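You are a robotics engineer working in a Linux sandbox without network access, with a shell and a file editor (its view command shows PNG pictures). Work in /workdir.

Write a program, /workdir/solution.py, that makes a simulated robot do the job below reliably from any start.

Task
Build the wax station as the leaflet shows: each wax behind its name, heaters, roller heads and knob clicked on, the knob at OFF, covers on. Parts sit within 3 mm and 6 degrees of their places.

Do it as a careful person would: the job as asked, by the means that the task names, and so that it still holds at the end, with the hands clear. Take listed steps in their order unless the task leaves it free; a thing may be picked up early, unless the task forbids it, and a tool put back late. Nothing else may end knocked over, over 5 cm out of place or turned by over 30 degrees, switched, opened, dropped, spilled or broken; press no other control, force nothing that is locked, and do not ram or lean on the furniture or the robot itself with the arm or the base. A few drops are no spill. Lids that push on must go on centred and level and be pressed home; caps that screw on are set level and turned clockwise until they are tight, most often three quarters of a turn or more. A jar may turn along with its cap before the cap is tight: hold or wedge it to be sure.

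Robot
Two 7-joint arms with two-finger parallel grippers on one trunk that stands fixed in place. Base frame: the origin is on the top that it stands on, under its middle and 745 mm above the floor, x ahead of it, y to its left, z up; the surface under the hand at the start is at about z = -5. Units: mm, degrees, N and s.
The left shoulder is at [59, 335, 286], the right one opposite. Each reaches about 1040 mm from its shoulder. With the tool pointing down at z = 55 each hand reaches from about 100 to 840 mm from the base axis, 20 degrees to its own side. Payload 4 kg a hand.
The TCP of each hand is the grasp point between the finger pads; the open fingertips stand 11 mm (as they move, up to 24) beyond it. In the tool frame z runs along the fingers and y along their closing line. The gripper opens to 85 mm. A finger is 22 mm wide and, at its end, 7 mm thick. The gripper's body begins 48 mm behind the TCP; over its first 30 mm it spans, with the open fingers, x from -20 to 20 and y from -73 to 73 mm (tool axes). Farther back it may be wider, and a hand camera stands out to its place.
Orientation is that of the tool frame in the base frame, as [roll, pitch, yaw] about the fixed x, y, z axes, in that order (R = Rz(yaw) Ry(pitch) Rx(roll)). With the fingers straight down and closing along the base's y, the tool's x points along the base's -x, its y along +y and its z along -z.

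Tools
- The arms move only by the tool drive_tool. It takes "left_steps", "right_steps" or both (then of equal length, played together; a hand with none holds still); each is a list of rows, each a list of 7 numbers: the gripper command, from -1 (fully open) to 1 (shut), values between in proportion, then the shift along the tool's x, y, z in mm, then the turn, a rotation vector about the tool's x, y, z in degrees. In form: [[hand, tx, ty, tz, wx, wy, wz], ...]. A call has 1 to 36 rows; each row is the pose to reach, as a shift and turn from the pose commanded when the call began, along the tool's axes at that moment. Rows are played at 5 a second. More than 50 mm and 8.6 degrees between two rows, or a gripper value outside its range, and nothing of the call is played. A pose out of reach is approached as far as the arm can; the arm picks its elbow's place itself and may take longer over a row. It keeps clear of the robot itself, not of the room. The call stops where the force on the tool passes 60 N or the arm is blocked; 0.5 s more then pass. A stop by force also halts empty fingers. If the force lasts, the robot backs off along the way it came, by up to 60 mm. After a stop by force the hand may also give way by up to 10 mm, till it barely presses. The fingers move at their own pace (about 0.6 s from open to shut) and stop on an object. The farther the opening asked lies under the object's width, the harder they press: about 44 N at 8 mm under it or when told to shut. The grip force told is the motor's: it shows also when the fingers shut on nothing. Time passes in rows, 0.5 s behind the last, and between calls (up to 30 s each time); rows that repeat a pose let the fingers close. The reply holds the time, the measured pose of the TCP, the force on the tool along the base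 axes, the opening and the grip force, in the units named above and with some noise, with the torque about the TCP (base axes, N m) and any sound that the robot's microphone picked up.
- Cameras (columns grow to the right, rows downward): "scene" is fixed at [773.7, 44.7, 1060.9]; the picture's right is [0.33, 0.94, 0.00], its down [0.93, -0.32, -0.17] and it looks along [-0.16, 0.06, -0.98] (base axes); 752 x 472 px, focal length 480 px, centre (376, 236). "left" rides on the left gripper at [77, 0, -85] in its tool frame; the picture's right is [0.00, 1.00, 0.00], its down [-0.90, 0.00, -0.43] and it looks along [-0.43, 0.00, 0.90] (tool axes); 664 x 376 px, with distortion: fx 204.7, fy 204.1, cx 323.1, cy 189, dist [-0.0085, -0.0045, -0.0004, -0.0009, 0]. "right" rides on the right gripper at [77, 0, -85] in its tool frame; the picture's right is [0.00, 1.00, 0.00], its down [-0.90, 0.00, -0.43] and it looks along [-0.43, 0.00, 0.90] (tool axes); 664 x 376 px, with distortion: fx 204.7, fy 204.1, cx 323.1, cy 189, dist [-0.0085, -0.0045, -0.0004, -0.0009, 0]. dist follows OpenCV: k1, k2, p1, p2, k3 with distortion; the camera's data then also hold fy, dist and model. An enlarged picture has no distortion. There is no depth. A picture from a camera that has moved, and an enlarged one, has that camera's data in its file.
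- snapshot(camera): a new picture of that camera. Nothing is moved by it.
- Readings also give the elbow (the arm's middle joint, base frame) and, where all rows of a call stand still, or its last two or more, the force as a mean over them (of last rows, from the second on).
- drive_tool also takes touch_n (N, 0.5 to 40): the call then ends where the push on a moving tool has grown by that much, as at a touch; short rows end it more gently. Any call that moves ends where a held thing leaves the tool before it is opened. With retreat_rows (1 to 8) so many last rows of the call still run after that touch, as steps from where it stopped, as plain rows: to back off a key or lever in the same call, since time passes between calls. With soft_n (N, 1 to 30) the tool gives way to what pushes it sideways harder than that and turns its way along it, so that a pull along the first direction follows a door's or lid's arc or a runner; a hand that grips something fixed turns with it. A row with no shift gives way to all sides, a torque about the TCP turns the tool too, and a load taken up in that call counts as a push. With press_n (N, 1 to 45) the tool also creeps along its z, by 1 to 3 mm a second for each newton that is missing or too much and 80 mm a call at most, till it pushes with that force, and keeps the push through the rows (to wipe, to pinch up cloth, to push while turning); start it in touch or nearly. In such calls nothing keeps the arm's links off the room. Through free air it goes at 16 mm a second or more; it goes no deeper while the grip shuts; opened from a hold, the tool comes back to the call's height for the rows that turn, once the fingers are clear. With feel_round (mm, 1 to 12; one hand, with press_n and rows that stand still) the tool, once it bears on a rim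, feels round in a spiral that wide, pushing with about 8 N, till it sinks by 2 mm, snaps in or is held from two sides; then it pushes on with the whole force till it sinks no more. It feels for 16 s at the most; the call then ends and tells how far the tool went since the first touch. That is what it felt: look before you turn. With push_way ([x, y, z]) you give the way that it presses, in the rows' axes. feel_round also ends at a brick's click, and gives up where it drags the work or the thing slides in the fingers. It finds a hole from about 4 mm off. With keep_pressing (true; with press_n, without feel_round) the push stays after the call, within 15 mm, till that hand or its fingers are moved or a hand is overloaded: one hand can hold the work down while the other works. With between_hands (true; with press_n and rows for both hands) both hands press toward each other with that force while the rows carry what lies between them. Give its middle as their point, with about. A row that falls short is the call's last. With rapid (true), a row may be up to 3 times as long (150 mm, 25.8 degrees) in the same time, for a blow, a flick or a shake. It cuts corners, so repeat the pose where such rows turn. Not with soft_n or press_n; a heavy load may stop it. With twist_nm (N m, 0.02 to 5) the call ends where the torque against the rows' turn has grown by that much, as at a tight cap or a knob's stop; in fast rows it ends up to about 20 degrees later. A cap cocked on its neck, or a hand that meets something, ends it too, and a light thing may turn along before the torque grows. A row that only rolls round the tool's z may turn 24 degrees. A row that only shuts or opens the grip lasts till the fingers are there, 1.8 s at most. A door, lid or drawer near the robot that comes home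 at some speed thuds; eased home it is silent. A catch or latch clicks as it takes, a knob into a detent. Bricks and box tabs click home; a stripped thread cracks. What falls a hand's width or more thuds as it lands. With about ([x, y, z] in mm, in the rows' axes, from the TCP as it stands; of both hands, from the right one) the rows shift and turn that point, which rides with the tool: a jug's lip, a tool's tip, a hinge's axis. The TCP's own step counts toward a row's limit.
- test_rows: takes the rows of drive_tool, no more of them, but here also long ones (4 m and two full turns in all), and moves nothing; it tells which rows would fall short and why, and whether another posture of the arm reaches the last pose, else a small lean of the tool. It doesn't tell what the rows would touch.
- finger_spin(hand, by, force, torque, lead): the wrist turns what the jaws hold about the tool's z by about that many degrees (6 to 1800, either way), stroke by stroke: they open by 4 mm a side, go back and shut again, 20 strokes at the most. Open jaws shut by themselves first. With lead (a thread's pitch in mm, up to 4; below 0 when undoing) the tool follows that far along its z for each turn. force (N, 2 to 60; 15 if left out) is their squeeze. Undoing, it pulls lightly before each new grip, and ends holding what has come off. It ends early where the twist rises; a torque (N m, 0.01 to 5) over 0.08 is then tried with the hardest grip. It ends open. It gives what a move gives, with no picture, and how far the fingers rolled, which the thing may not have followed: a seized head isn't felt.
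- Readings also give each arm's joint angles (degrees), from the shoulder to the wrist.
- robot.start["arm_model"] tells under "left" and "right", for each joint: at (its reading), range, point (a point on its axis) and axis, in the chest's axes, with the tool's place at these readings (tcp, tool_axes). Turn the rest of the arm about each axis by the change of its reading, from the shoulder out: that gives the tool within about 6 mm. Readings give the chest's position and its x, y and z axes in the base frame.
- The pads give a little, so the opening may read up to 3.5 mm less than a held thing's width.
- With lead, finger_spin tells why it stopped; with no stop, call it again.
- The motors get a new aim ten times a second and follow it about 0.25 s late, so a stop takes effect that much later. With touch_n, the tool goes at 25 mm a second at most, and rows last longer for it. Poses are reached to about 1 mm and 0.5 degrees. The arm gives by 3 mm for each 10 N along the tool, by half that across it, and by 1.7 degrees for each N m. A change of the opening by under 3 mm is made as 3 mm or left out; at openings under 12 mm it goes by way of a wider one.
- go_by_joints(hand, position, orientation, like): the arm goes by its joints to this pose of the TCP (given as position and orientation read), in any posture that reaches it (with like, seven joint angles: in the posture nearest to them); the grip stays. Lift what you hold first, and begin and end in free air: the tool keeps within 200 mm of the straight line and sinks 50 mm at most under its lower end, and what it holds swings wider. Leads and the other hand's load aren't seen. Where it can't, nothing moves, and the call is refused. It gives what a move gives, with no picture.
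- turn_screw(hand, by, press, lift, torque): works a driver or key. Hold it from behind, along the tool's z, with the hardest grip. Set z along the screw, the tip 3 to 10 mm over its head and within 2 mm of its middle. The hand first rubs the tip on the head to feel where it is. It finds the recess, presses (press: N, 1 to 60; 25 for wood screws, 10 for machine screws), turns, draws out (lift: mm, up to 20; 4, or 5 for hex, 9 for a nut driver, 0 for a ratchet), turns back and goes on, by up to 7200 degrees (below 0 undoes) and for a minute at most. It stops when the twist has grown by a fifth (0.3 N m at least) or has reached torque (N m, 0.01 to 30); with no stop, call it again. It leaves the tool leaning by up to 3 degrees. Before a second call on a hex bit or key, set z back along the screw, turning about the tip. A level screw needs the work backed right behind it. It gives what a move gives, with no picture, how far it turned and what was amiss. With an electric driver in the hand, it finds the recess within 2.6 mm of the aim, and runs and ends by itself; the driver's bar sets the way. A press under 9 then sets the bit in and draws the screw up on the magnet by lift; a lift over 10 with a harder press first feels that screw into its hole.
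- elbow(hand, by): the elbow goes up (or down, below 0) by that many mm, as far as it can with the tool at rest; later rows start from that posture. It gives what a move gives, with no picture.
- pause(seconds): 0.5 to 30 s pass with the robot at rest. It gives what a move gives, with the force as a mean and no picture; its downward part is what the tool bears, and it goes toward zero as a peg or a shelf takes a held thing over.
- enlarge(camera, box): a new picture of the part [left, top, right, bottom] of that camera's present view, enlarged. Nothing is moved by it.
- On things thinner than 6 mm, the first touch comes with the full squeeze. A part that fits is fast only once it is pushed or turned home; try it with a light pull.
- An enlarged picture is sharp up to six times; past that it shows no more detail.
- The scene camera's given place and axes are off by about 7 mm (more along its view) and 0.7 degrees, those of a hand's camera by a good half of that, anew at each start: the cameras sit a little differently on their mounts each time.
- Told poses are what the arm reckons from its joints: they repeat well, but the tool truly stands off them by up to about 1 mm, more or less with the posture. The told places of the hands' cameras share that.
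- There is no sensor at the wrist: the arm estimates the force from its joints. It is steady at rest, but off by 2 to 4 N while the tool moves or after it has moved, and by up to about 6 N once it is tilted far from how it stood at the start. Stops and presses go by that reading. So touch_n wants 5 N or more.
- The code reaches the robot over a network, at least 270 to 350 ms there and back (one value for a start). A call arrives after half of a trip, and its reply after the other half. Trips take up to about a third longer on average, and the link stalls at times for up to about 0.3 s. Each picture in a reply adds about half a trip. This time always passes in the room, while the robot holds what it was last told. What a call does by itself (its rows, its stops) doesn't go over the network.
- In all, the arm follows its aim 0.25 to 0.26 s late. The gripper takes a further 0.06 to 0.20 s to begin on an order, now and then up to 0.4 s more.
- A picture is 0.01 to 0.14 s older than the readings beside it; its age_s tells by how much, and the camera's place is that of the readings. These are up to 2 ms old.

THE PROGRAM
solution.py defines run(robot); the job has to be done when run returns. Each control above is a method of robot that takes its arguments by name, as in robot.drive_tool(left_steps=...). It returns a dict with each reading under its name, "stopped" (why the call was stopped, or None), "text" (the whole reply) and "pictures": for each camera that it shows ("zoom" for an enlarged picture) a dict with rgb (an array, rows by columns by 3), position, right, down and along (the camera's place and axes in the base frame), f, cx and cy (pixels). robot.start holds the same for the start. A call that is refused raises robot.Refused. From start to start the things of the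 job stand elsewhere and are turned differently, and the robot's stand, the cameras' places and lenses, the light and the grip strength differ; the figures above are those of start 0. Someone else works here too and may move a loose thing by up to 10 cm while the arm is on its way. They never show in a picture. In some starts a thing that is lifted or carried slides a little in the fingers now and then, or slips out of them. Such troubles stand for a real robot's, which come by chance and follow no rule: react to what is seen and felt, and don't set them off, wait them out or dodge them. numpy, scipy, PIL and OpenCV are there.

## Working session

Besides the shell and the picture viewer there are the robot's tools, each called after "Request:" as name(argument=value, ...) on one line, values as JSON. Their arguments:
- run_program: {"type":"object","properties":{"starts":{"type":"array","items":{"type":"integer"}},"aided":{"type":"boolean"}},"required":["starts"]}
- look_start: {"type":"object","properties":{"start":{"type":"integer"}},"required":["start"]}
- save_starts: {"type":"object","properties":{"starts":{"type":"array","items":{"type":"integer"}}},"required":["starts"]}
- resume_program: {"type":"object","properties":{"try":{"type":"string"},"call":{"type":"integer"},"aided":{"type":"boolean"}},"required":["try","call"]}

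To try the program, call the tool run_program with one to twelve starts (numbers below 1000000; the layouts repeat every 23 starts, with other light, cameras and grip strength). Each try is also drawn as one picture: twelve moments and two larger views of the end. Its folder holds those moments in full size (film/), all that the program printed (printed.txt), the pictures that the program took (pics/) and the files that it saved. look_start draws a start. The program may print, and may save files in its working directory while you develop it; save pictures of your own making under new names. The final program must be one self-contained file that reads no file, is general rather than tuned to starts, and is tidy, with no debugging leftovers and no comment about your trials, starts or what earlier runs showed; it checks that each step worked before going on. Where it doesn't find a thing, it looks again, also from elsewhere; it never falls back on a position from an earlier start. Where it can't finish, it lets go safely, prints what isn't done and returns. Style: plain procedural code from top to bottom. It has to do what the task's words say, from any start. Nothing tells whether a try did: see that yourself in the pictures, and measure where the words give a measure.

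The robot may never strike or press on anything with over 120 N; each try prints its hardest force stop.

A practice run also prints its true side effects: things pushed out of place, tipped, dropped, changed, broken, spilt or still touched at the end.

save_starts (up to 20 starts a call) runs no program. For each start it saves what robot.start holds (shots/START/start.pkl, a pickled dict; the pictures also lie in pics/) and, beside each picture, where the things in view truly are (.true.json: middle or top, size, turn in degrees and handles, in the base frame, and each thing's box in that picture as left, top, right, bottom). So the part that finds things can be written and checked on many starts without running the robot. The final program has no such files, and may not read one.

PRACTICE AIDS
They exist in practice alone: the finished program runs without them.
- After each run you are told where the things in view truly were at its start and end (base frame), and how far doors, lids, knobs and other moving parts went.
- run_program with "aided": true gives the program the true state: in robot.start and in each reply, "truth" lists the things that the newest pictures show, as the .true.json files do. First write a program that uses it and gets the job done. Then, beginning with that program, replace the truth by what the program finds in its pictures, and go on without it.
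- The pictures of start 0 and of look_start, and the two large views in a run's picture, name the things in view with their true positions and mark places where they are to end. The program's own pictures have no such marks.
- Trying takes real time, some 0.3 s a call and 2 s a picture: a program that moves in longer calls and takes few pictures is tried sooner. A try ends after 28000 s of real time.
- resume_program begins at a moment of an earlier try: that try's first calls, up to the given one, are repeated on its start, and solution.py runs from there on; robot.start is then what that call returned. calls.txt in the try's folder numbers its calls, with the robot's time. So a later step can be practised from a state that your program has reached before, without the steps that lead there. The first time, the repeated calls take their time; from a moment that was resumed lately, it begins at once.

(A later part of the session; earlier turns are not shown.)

```bash
cd /workdir && ls && wc -l src/*.py && sed -n 120,140p runs/010_start2/mycalls.txt | cut -c1-500
```

```text
__pycache__
dev
mont.py
pics
runs
shots
solution.py
src
start0
   14 src/00_head.py
  132 src/10_geometry.py
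   78 src/20_shapes.py
   53 src/30_models.py
  226 src/40_fit.py
   97 src/50_body.py
  113 src/60_robot.py
  143 src/65_paths.py
   78 src/70_room.py
  158 src/75_parts.py
  165 src/80_grasps.py
  262 src/85_steps.py
  152 src/90_run.py
 1671 total
120 263.6 drive_tool left 1 {} [300.5, 599.7, 330.8] [180.0, 0.1, -50.3] F [-0.2, 1.0, 0.3] w 0.0 j [-48, 7, 0, 94, 0, 78, 99] 
121 266.7 drive_tool right 11 {} [371.3, -449.3, 239.4] [179.7, 0.2, -23.1] F [-0.1, -0.5, 0.5] w 58.1 j [109, -12, 125, 112, 11, 62, -12] 
122 269.9 drive_tool right 11 {} [441.1, -297.9, 150.7] [-179.9, -0.1, -96.1] F [-0.1, 0.0, 0.1] w 58.1 j [156, -25, 146, 113, 19, 48, -117] 
123 enlarge {'camera': 'right', 'box': [31, 7, 607, 333]} view 48
124 272.0 drive_tool right 3 {} [442.4, -298.0, 122.4] [-179.9, 0.0, -96.0] F [1.7, -0.5, 0.0] w 58.1 j [153, -30, 140, 115, 27, 44, -124] 
125 enlarge {'camera': 'right', 'box': [140, 79, 498, 282]} view 49
126 275.6 drive_tool right 11 {'touch_n': 7.0} [442.1, -298.7, 80.2] [-179.9, 0.0, -96.0] F [-0.8, 0.2, 1.0] w 58.1 j [154, -35, 142, 118, 35, 39, -131] 
127 277.2 drive_tool right 2 {} [442.4, -298.7, 80.6] [-179.8, -0.1, -96.0] F [-0.7, 0.1, 0.8] w 38.1 j [154, -35, 142, 118, 35, 39, -131] 
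128 278.9 drive_tool right 4 {'touch_n': 10} [442.2, -298.4, 92.3] [-179.8, -0.1, -96.0] F [-0.3, 0.5, -1.9] w 38.1 j [153, -34, 140, 117, 33, 41, -130] 
129 282.5 drive_tool right 16 {} [493.0, -37.6, 140.3] [-180.0, 0.4, -96.2] F [-0.4, -1.1, -2.4] w 38.1 j [175, -64, 98, 87, 64, 84, -175] {'right hand out of reach, approached as far as the arm can': 'row 13 (row 13: joint 1, 7 at its end (1 is at the shoulder); short by 13.0 mm and 0.0 degrees)'}
130 283.6 elbow right 0 {'by': 144.0} [492.6, -37.9, 140.2] [-180.0, 0.4, -96.1] F [-0.2, -0.9, -2.6] w 38.1 j [175, -64, 98, 87, 64, 84, -175] {'right hand out of reach, approached as far as the arm can': 'row 1'}
131 284.7 drive_tool right 4 {} [492.9, -36.4, 139.8] [-180.0, 0.4, -96.1] F [-0.2, -1.4, -2.6] w 38.1 j [176, -64, 98, 87, 64, 84, -175] {'right hand out of reach, approached as far as the arm can': 'row 1 (row 1: joint 1, 7 at its end (1 is at the shoulder); short by 12.0 mm and 0.0 degrees)'}
132 285.8 elbow right 0 {'by': 143.0} [492.9, -36.4, 139.8] [-180.0, 0.4, -96.1] F [-0.2, -1.4, -2.6] w 38.1 j [175, -64, 98, 87, 64, 84, -175] {'right hand out of reach, approached as far as the arm can': 'row 1'}
133 286.9 drive_tool right 4 {} [493.8, -36.3, 140.8] [-180.0, 0.4, -96.1] F [-0.3, -1.5, -2.2] w 38.1 j [176, -64, 98, 86, 64, 84, -175] {'right hand out of reach, approached as far as the arm can': 'row 1 (row 1: joint 1, 7 at its end (1 is at the shoulder); short by 12.0 mm and 0.0 degrees)'}
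134 288.0 elbow right 0 {'by': 143.0} [493.7, -36.3, 140.7] [-180.0, 0.4, -96.1] F [-0.4, -1.4, -2.2] w 38.1 j [176, -64, 98, 86, 64, 84, -175] {'right hand out of reach, approached as far as the arm can': 'row 1'}
135 290.4 drive_tool right 7 {} [389.3, -121.7, 104.8] [-179.8, 0.3, -96.1] F [0.9, 1.1, -0.7] w 38.1 j [168, -44, 116, 116, 50, 54, -175] 
136 291.9 elbow right 0 {'by': 64.0} [389.1, -121.4, 104.6] [-179.8, 0.3, -96.1] F [1.0, 0.0, -1.2] w 38.1 j [173, -38, 127, 116, 41, 47, -166] {'right hand out of reach, approached as far as the arm can': 'row 1'}
137 enlarge {'camera': 'right', 'box': [136, 104, 497, 308]} view 50
138 295.2 drive_tool right 9 {'touch_n': 6} [389.2, -121.2, 80.6] [-179.3, 0.1, -96.1] F [-0.5, 0.4, 1.0] w 38.1 j [176, -40, 130, 117, 45, 44, -170] {'stopped': "stopped in row 8 (right hand): the force on the tool changed by as much as was asked; the commanded pose now lies on the row's line, as far along as the tool got"}
139 296.8 drive_tool right 2 {} [389.3, -121.3, 80.6] [-179.3, 0.1, -96.1] F [0.1, 0.4, 0.5] w 58.1 j [175, -40, 130, 117, 45, 44, -170] 
140 298.8 drive_tool right 6 {} [388.6, -121.8, 151.2] [-179.3, 0.2, -96.2] F [0.2, -1.0, 1.4] w 58.1 j [169, -33, 121, 113, 36, 54, -162] 
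```

```bash
cd /workdir && cat src/00_head.py src/10_geometry.py src/50_body.py src/60_robot.py src/65_paths.py
```

```text
"""Builds the roll-on wax station in the leaflet's order: knob, heaters, waxes, roller heads, covers."""

import functools
import itertools

import cv2
import numpy as np
from numpy.linalg import inv, norm
from scipy.linalg import block_diag
from scipy.optimize import least_squares
from scipy.spatial import ConvexHull
from scipy.spatial.transform import Rotation


# ----------------------------------------------------------------------------------------------
# Geometry. A pose is a 4 x 4 matrix. A box is the pose of its middle with its half sizes in the
# unused last row, so that many boxes fit in one array.
# ----------------------------------------------------------------------------------------------

X, Y, Z = np.eye(3)
NO_BOXES = np.zeros((0, 4, 4))


def shift(x, y=None, z=None):
    pose = np.eye(4)
    pose[:3, 3] = x if y is None else (x, y, z)
    return pose


def turn(vector):
    pose = np.eye(4)
    pose[:3, :3] = cv2.Rodrigues(np.radians(np.asarray(vector, float)))[0]
    return pose


def turn_of(pose):
    return Rotation.from_matrix(pose[:3, :3]).as_rotvec(degrees=True)


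def carry(pose, points):
    return np.asarray(points, float) @ pose[:3, :3].T + pose[:3, 3]


def nudged(pose, step):
    """The pose after a shift and a turn along its own axes."""
    return pose @ shift(step[:3]) @ turn(step[3:6])


def step_between(first, second):
    change = inv(first) @ second
    return np.r_[change[:3, 3], turn_of(change)]


def wrapped(angle):
    return (angle + 180) % 360 - 180


def heading(vector):
    return np.degrees(np.arctan2(vector[1], vector[0]))


def angle_between(first, second):
    return np.degrees(np.arccos(np.clip(first @ second, -1, 1)))


def box(low, high, pose=np.eye(4)):
    result = pose @ shift((np.array(low, float) + high) / 2)
    result[3, :3] = np.abs(np.array(high, float) - low) / 2
    return result[None]


def placed(pose, boxes, grow=0.0):
    result = boxes.copy()
    result[:, :3] = pose[:3, :3] @ boxes[:, :3]
    result[:, :3, 3] += pose[:3, 3]
    result[:, 3, :3] += grow
    return result


def joined(boxes):
    return np.concatenate([NO_BOXES, *boxes])


def gaps(first, second):
    """For each box of the second set, its least gap to the first set (negative: overlap)."""
    apart = second[None, :, :3, 3] - first[:, None, :3, 3]
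    result = norm(apart, axis=2) - norm(first[:, 3, :3], axis=1)[:, None] - norm(second[:, 3, :3], axis=1)
    i, j = np.nonzero(result < 30)
    a, b = first[i, :3, :3], second[j, :3, :3]
    own_a, own_b = a.transpose(0, 2, 1), b.transpose(0, 2, 1)
    axes = np.concatenate([own_a, own_b, np.cross(own_a[:, :, None], own_b[:, None]).reshape(-1, 9, 3)], 1)
    length = norm(axes, axis=2)
    gap = (np.abs(axes @ apart[i, j][:, :, None]) - np.abs(axes @ a) @ first[i, 3, :3][:, :, None]
           - np.abs(axes @ b) @ second[j, 3, :3][:, :, None])[:, :, 0]
    result[i, j] = np.where(length > 0.01, gap / np.maximum(length, 0.01), -np.inf).max(1, initial=-np.inf)
    return result.min(0, initial=np.inf)


def least_gap(first, second):
    return gaps(first, second).min(initial=np.inf)


def ray_spans(origins, ways, boxes):
    """Where, in lengths of its way, each ray enters and leaves each box."""
    own_axes, half = boxes[:, :3, :3].transpose(0, 2, 1), boxes[:, 3, :3, None]
    start, way = own_axes @ (origins.T - boxes[:, :3, 3:]), own_axes @ ways.T + 1e-9
    middle, reach = -start / way, half / np.abs(way)
    return (middle - reach).max(1), (middle + reach).min(1)


def behind_boxes(points, eye, boxes):
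    """Which of the points the boxes hide from the eye."""
    if len(points) == 0:
        return np.zeros(0, bool)
    middle = points.mean(0)
    sight = (middle - eye) / norm(middle - eye)
    aside = norm(np.cross(boxes[:, :3, 3] - eye, sight), axis=1) - norm(boxes[:, 3, :3], axis=1)
    boxes = boxes[aside < norm(points - middle, axis=1).max()]
    if len(boxes) == 0:
        return np.zeros(len(points), bool)
    enter, leave = ray_spans(eye[None], points - eye, boxes)
    return ((enter < leave) & (enter < 1) & (enter > 0)).any(0)


def corners(boxes):
    signs = np.array(list(itertools.product((-1, 1), repeat=3)))
    return ((signs * boxes[:, None, 3, :3]) @ boxes[:, :3, :3].transpose(0, 2, 1) + boxes[:, None, :3, 3]).reshape(-1, 3)


def level_under(points, boxes):
    """For each point, the height of the highest box under or over it."""
    enter, leave = ray_spans(points * (1, 1, 0), Z[None], boxes)
    return np.where(enter < leave, leave, -np.inf).max(0, initial=-np.inf)


def swing_onto(first, second):
    """The least turn, as a rotation vector, that takes one direction onto another."""
    axis = np.cross(first, second)
    return (axis / norm(axis) if norm(axis) > 1e-9 else X) * angle_between(first, second)


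def levelled(pose, level):
    """The pose, turned so that its z is that of the level."""
    return pose @ turn(swing_onto(Z, level[:3, 2] @ pose[:3, :3]))


# ----------------------------------------------------------------------------------------------
# The robot's body: where its links are, and what it can reach.
# ----------------------------------------------------------------------------------------------

HANDS = ("left", "right")
OTHER = dict(left="right", right="left")
SHOULDERS = dict(left=np.array([60.0, 330.0, 286.0]), right=np.array([60.0, -330.0, 286.0]))
UPPER_ARM, FOREARM, WRIST_TO_TCP = 420.8, 314.3, 309.5
FINGERS_DOWN = np.diag([-1.0, 1.0, -1.0, 1.0])
CAMERA_MOUNT = shift(77, 0, -85) @ turn([0, -25.5, 0]) @ turn([0, 0, 90])
TRUNK = joined([box((-50, -50, 0), (50, 50, 1100))]
               + [box((-58, -58, -300), (58, 58, 60), shift(shoulder)) for shoulder in SHOULDERS.values()])


def tool_at(position, yaw, lean=(0, 0, 0)):
    return shift(position) @ turn(lean) @ turn([0, 0, yaw]) @ FINGERS_DOWN


def lean_and_yaw(hand, tool):
    """The tool's lean from straight down, and its yaw counted so that the last joint never wraps."""
    lean = swing_onto(-Z, tool[:3, 2])
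    inward = heading(carry(tool, -WRIST_TO_TCP * Z) - SHOULDERS[hand]) + 180
    return lean, inward + wrapped(heading((turn(-lean) @ tool @ FINGERS_DOWN)[:3, 0]) - inward)


def fingertip(width):
    """How far the fingertips stand beyond the TCP at this opening."""
    return np.sqrt(57.5 ** 2 - (width / 2 - 5.6) ** 2) - 33


def bar(start, end, half_x, half_y, overhang=0.0, side=X):
    """A box along the line from start to end."""
    pose = shift(start)
    length = norm(np.subtract(end, start))
    pose[:3, 2] = np.subtract(end, start) / length
    pose[:3, 1] = np.cross(pose[:3, 2], side) / norm(np.cross(pose[:3, 2], side))
    pose[:3, 0] = np.cross(pose[:3, 1], pose[:3, 2])
    return box((-half_x, -half_y, -overhang), (half_x, half_y, length + overhang), pose)


@functools.lru_cache(None)
def hand_boxes(width):
    """The hand in the tool frame; the two pads come first."""
    y, tip = width / 2, fingertip(width)
    knuckle = tip - 44.5
    boxes = [box((-11, s * y, tip - 37.5), (11, s * (y + 7.5), tip)) for s in (1, -1)]
    for s in (1, -1):
        boxes += [box((-8, s * (y + 5), knuckle), (8, s * (y + 14), tip - 17)),
                  box((-13.5, s * (y + 2), knuckle - 12), (13.5, s * (y + 31), knuckle + 3)),
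                  bar((0, s * (y + 7.6), knuckle), (0, s * 13.2, -77.5), 19.5, 5.5, 5.5),
                  bar((0, s * (y + 25.6), knuckle - 6.5), (0, s * 62, -104 + 1.6 * tip), 13.5, 7, 6)]
    boxes += [box((-20, -68, -92), (20, 68, -63)),
              box((-38, -26, -150), (38, 26, -72)), box((-26, -44, -150), (26, 44, -72)),
              box((30, -24, -135), (101, 24, -74)),
              box((-46, -30, -350), (46, 30, -150)), box((-30, -46, -350), (30, 46, -150)),
              box((30, -48, -200), (85, 48, -145))]
    return joined(boxes)


def arm_boxes(shoulder, elbow, wrist):
    across = np.cross(elbow - shoulder, wrist - elbow)
    return joined([bar(shoulder, elbow, 52, 44, 40, across), bar(elbow, wrist, 52, 42, 40, across)])


def robot_boxes(reading, hand):
    tool = tool_pose(reading, hand)
    return joined([placed(tool, hand_boxes(round(reading[hand + "_width"]))),
                   arm_boxes(SHOULDERS[hand], np.array(reading[hand + "_elbow"]), carry(tool, -WRIST_TO_TCP * Z))])


def tool_pose(reading, hand):
    pose = shift(reading[hand + "_position"])
    pose[:3, :3] = Rotation.from_euler("xyz", reading[hand + "_orientation"], degrees=True).as_matrix()
    return pose


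def posture(hand, tool):
    """With the elbow up: the degrees left to the nearest joint limit or singular posture, and the links."""
    shoulder, wrist = SHOULDERS[hand], tool[:3, 3] - WRIST_TO_TCP * tool[:3, 2]
    span = norm(wrist - shoulder)
    if not 260 < span < 730 or norm((wrist - shoulder)[:2]) < 150:
        return -1.0, None
    out = (wrist - shoulder) / span
    up = (Z - out * out[2]) / norm(Z - out * out[2])
    along = (UPPER_ARM ** 2 - FOREARM ** 2 + span ** 2) / (2 * span)
    elbow = shoulder + along * out + np.sqrt(UPPER_ARM ** 2 - along ** 2) * up
    fore, across = (wrist - elbow) / FOREARM, np.array([out[1], -out[0], 0]) / norm(out[:2])
    local = np.array([np.cross(across, fore), across, fore]) @ tool[:3, :3]
    roll = heading(-local[:, 2])
    bend = np.degrees(np.arccos(np.clip(local[2, 2], -1, 1)))
    twist = wrapped(heading((local[0, 0] + local[1, 1], local[1, 0] - local[0, 1])) - roll)
    crook = angle_between((elbow - shoulder) / UPPER_ARM, fore)
    spare = min(125 - abs(roll), bend - 12, 115 - bend, 170 - abs(twist), crook - 14, 145 - crook,
                165 - abs(heading(out)))
    return spare, (shoulder, elbow, wrist)


# ----------------------------------------------------------------------------------------------
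# Driving the robot. A step that goes wrong raises RuntimeError; the main loop then recovers.
# ----------------------------------------------------------------------------------------------

ROW_MM, ROW_DEGREES = 34.0, 7.0
ROWS_PER_CALL, DEGREES_PER_CALL = 36, 135
GIVE_PER_NEWTON = np.array([0.0, 0.0, 0.38])
FULL_OPENING = 85.0


def call(job, control, **arguments):
    try:
        reply = getattr(job["robot"], control)(**arguments)
    except job["robot"].Refused as refusal:
        raise RuntimeError(f"{control} was refused: {refusal}") from refusal
    if "left_position" in reply:
        job["reading"] = reply
    job["clicks"] += any(sound in str(reply.get("heard")) for sound in ("snap", "click"))
    return reply


def tool_of(job, hand):
    return tool_pose(job["reading"], hand)


def force_on(job, hand):
    return np.array(job["reading"][hand + "_wrist_force"])


def opening_of(job, hand):
    return job["reading"][hand + "_width"]


def note_aim(job, hand, asked):
    """Rows count from the commanded pose, which is not told: it is reckoned along, and reset when far off."""
    force = force_on(job, hand)
    felt = shift(-force * GIVE_PER_NEWTON * (norm(force) > 8)) @ tool_of(job, hand)
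    miss = step_between(asked, felt)
    job["aim"][hand] = nudged(asked, miss * (0.25 if norm(miss[:3]) < 1.5 and norm(miss[3:]) < 0.8 else 1))


def drive(job, hand, poses, **options):
    """Plays the poses as rows. Tells whether a touch ended them."""
    grip = float(1 - 2 * job["opening"][hand] / FULL_OPENING)
    swing = sum(norm(step_between(a, b)[3:]) for a, b in zip(poses, poses[1:]))
    for chunk in np.array_split(np.array(poses), np.ceil(max(len(poses) / ROWS_PER_CALL, swing / DEGREES_PER_CALL))):
        rows = [[grip, *step_between(job["aim"][hand], pose).round(3).tolist()] for pose in chunk]
        stopped = call(job, "drive_tool", **{hand + "_steps": rows}, **options)["stopped"]
        note_aim(job, hand, chunk[-1])
        held = job["held"][hand]
        if held and ("left the tool" in str(stopped) or opening_of(job, hand) < 8):
            held["part"].update(state="lost", pose=tool_of(job, hand) @ held["in_tool"])
            job["held"][hand] = None
            raise RuntimeError(f"the {held['part']['name']} slipped out of the fingers")
        if stopped and not options:
            raise RuntimeError(stopped)
        if stopped:
            return True
    return False


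def rows_along(poses, pace=1.0):
    """Evenly spaced poses along a chain of poses, with shorter steps at both ends."""
    steps = np.array([step_between(a, b) for a, b in zip(poses, poses[1:])])
    cost = np.maximum(norm(steps[:, :3], axis=1) / ROW_MM, norm(steps[:, 3:], axis=1) / ROW_DEGREES) / pace + 1e-6
    strides = np.ones(int(np.ceil(cost.sum() + (cost.sum() > 0.4))))
    strides[[0, -1]] = 0.5
    marks = np.interp(strides.cumsum() / strides.sum() * cost.sum(), np.r_[0, cost.cumsum()], np.arange(len(poses)))
    whole = np.minimum(marks.astype(int), len(steps) - 1)
    return [nudged(poses[k], steps[k] * (mark - k)) for k, mark in zip(whole, marks)]


def glide(job, hand, goal, pace=0.5, **options):
    return drive(job, hand, rows_along([job["aim"][hand], goal], pace), **options)


def feel_along(job, hand, poses, force=7.0):
    """Goes slowly through the poses. Tells whether it met something first."""
    return drive(job, hand, rows_along([job["aim"][hand], *poses], 0.13), touch_n=force)


def set_opening(job, hand, width):
    width = float(np.clip(width, 0, FULL_OPENING))
    if width != job["opening"][hand]:
        job["opening"][hand] = width
        drive(job, hand, [job["aim"][hand]] * 2)


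def raise_elbow(job, hand):
    """The elbow drifts as the tool turns; the reach is reckoned for the elbow on top."""
    links = posture(hand, tool_of(job, hand))[1]
    sunk = links[1][2] - job["reading"][hand + "_elbow"][2] if links else 0
    if sunk > 15:
        call(job, "elbow", hand=hand, by=float(round(sunk - 2)))
        note_aim(job, hand, job["aim"][hand])


def look(job, camera, point, radius):
    """An enlarged view of the ball of that radius round the point."""
    whole = job["robot"].start["pictures"][camera]
    pose = told_camera(whole) if camera == "scene" else tool_of(job, camera) @ CAMERA_MOUNT
    local = carry(inv(pose @ job["correction"][camera]), point)
    size = np.array(whole["rgb"].shape[1::-1])
    half = size / size[1] * np.clip(whole["f"] * radius / max(local[2], 30), size[1] / 12, size[1] * 0.45)
    middle = np.clip(local[:2] / max(local[2], 30) * whole["f"] + (whole["cx"], whole["cy"]), half, size - half)
    reply = call(job, "enlarge", camera=camera, box=np.r_[middle - half, middle + half].astype(int).tolist())
    body = joined([robot_boxes(job["reading"], hand) for hand in HANDS])
    view = make_view(reply["pictures"]["zoom"], job["correction"][camera],
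                     body[gaps(box((-1, -1, -1), (1, 1, 1), pose), body) > 2])
    view.update(camera=camera, tool=None if camera == "scene" else tool_of(job, camera))
    return view


# ----------------------------------------------------------------------------------------------
# Ways through free air.
# ----------------------------------------------------------------------------------------------

RESTS = dict(left=tool_at((300, 600, 330), 130), right=tool_at((300, -600, 330), -130))
TRAVEL_GAP = 14.0
CLEAR_SIGHT = carry(turn([0, -10, 0]), Z)


def part_boxes(part, pose=None):
    return placed(part["pose"] if pose is None else pose, BOXES[part["kind"]])


def things(job, *left_out):
    """The boxes of the dock and of the parts that stand or lie about."""
    return joined([part_boxes(part) for part in job["parts"]
                   if part["state"] in ("loose", "set") and not any(part is other for other in left_out)])


def obstacles(job, hand, *left_out):
    other = OTHER[hand]
    return joined([things(job, *left_out), *job["room"].values(), TRUNK,
                   placed(RESTS[other], hand_boxes(FULL_OPENING)), arm_boxes(*posture(other, RESTS[other])[1])])


def moving_boxes(job, hand):
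    held = job["held"][hand]
    if held:
        return joined([hand_boxes(round(opening_of(job, hand))), part_boxes(held["part"], held["in_tool"])])
    return joined([hand_boxes(round(width)) for width in {round(opening_of(job, hand)), round(job["opening"][hand])}])


def taut(heights):
    """The heights of a string drawn tight over these."""
    result = np.array(heights, float)
    for i, j in itertools.combinations(range(len(heights)), 2):
        result[i:j + 1] = np.maximum(result[i:j + 1], np.linspace(heights[i], heights[j], j - i + 1))
    return result


def crossing(hand, start, goal, bulge, moving, fixed):
    """Poses from over the start to over the goal that clear the fixed boxes, or None if out of reach."""
    ends = np.array([np.r_[pose[:3, 3], np.hstack(lean_and_yaw(hand, pose))] for pose in (start, goal)])
    change = ends[1] - ends[0]
    count = int(max((norm(change[:2]) + norm(bulge)) / 16, norm(change[3:]) / 8)) + 2
    poses = []
    for t in np.linspace(0, 1, count):
        mix = ends[0] + t * change
        pose = tool_at(mix[:3] + bulge * np.sin(np.pi * t), mix[6], mix[3:6])
        while pose[2, 3] < 480 and (gap := least_gap(placed(pose, moving), fixed)) < TRAVEL_GAP:
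            pose[2, 3] += max(TRAVEL_GAP - gap, 5)
        poses.append(pose)
    poses = np.array(poses)
    poses[:, 2, 3] = taut(poses[:, 2, 3])
    if poses[:, 2, 3].max() < 480 and all(posture(hand, pose)[0] > 0 for pose in poses[1:]):
        return list(poses)
    return None


def route(job, hand, goal):
    """Rows that go up, across and down; straight if that is in reach and low enough, else in a bow."""
    start, moving, fixed = job["aim"][hand], moving_boxes(job, hand), obstacles(job, hand)
    out = ((start[:3, 3] + goal[:3, 3]) / 2 - SHOULDERS[hand]) * (1, 1, 0)
    best, least = None, np.inf
    for bow in (0, 50, -50, 100, -100, 170, -170):
        if abs(bow) >= least:
            break
        poses = crossing(hand, start, goal, bow * out / norm(out), moving, fixed)
        if poses:
            cost = abs(bow) + max(pose[2, 3] for pose in poses) - max(poses[0][2, 3], poses[-1][2, 3])
            if cost < least:
                best, least = poses, cost
    if best is None:
        raise RuntimeError(f"the {hand} hand finds no free way")
    legs = [leg for leg in ([start, best[0]], best, [best[-1], goal]) if norm(leg[0] - leg[-1]) > 1e-3]
    return [row for leg in legs for row in rows_along(leg, 0.8 if job["held"][hand] else 1.0)] or [goal]


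def is_at(job, hand, goal, within=4.0):
    return norm(step_between(goal, tool_of(job, hand)) * (1, 1, 1, 2, 2, 2)) < within


def go_to(job, hand, goal):
    for _ in range(3):
        drive(job, hand, route(job, hand, goal))
        raise_elbow(job, hand)
        if is_at(job, hand, goal):
            return
    raise RuntimeError(f"the {hand} hand did not get where it was sent")


def rest(job, hand):
    if not is_at(job, hand, RESTS[hand], 20):
        go_to(job, hand, RESTS[hand])


def clear_the_view(job):
    """Lifts both hands, turns their last joints away from their limits, and sends them to rest."""
    for hand in HANDS:
        model, tool = job["robot"].start["arm_model"][hand], job["aim"][hand]
        raised = shift(0, 0, max(0, RESTS[hand][2, 3] - tool[2, 3])) @ tool
        unwind = -0.5 * model["at"][6] * np.array(model["axis"][6]) @ tool[:3, :3]
        drive(job, hand, rows_along([tool, raised, raised @ turn(unwind)]))
        raise_elbow(job, hand)
        rest(job, hand)


def travel(job, hand, goal):
    """One hand works at a time: the other makes way first."""
    rest(job, OTHER[hand])
    go_to(job, hand, goal)


def nearer_hand(point):
    return min(HANDS, key=lambda hand: abs(norm((point - SHOULDERS[hand])[:2]) - 380))


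def viewpoint(job, hand, point, spin, outward, sideways, distance):
    """A free tool pose whose camera looks at the point; the angles count from the line shoulder to point."""
    bearing = heading(point - SHOULDERS[hand])
    moving, fixed = moving_boxes(job, hand), obstacles(job, hand)
    for more_lean, farther in sorted(itertools.product(range(-40, 60, 8), (0, 50, 100, 150, -60)),
                                     key=lambda change: abs(change[0]) + abs(change[1]) / 6):
        tool = tool_at((0, 0, 0), bearing + 180 + spin, carry(turn([0, 0, bearing]), (sideways, -outward - more_lean, 0)))
        tool[:3, 3] = point - carry(tool, CAMERA_MOUNT[:3, 3] + CLEAR_SIGHT * (distance + farther))
        if posture(hand, tool)[0] > 12 and tool[2, 3] < 420 and least_gap(placed(tool, moving), fixed) > TRAVEL_GAP:
            return tool
    return None


def look_round(job, hand, point, radius, stances):
    """Views of the point from each stance that the hand can take."""
    views = []
    job["opening"][hand] = FULL_OPENING
    tools = [tool for stance in stances if (tool := viewpoint(job, hand, point, *stance)) is not None]
    if tools and norm(turn_of(inv(job["aim"][hand]) @ tools[-1])) < norm(turn_of(inv(job["aim"][hand]) @ tools[0])):
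        tools.reverse()
    for tool in tools:
        travel(job, hand, tool)
        views.append(look(job, hand, point, radius))
    return views
```

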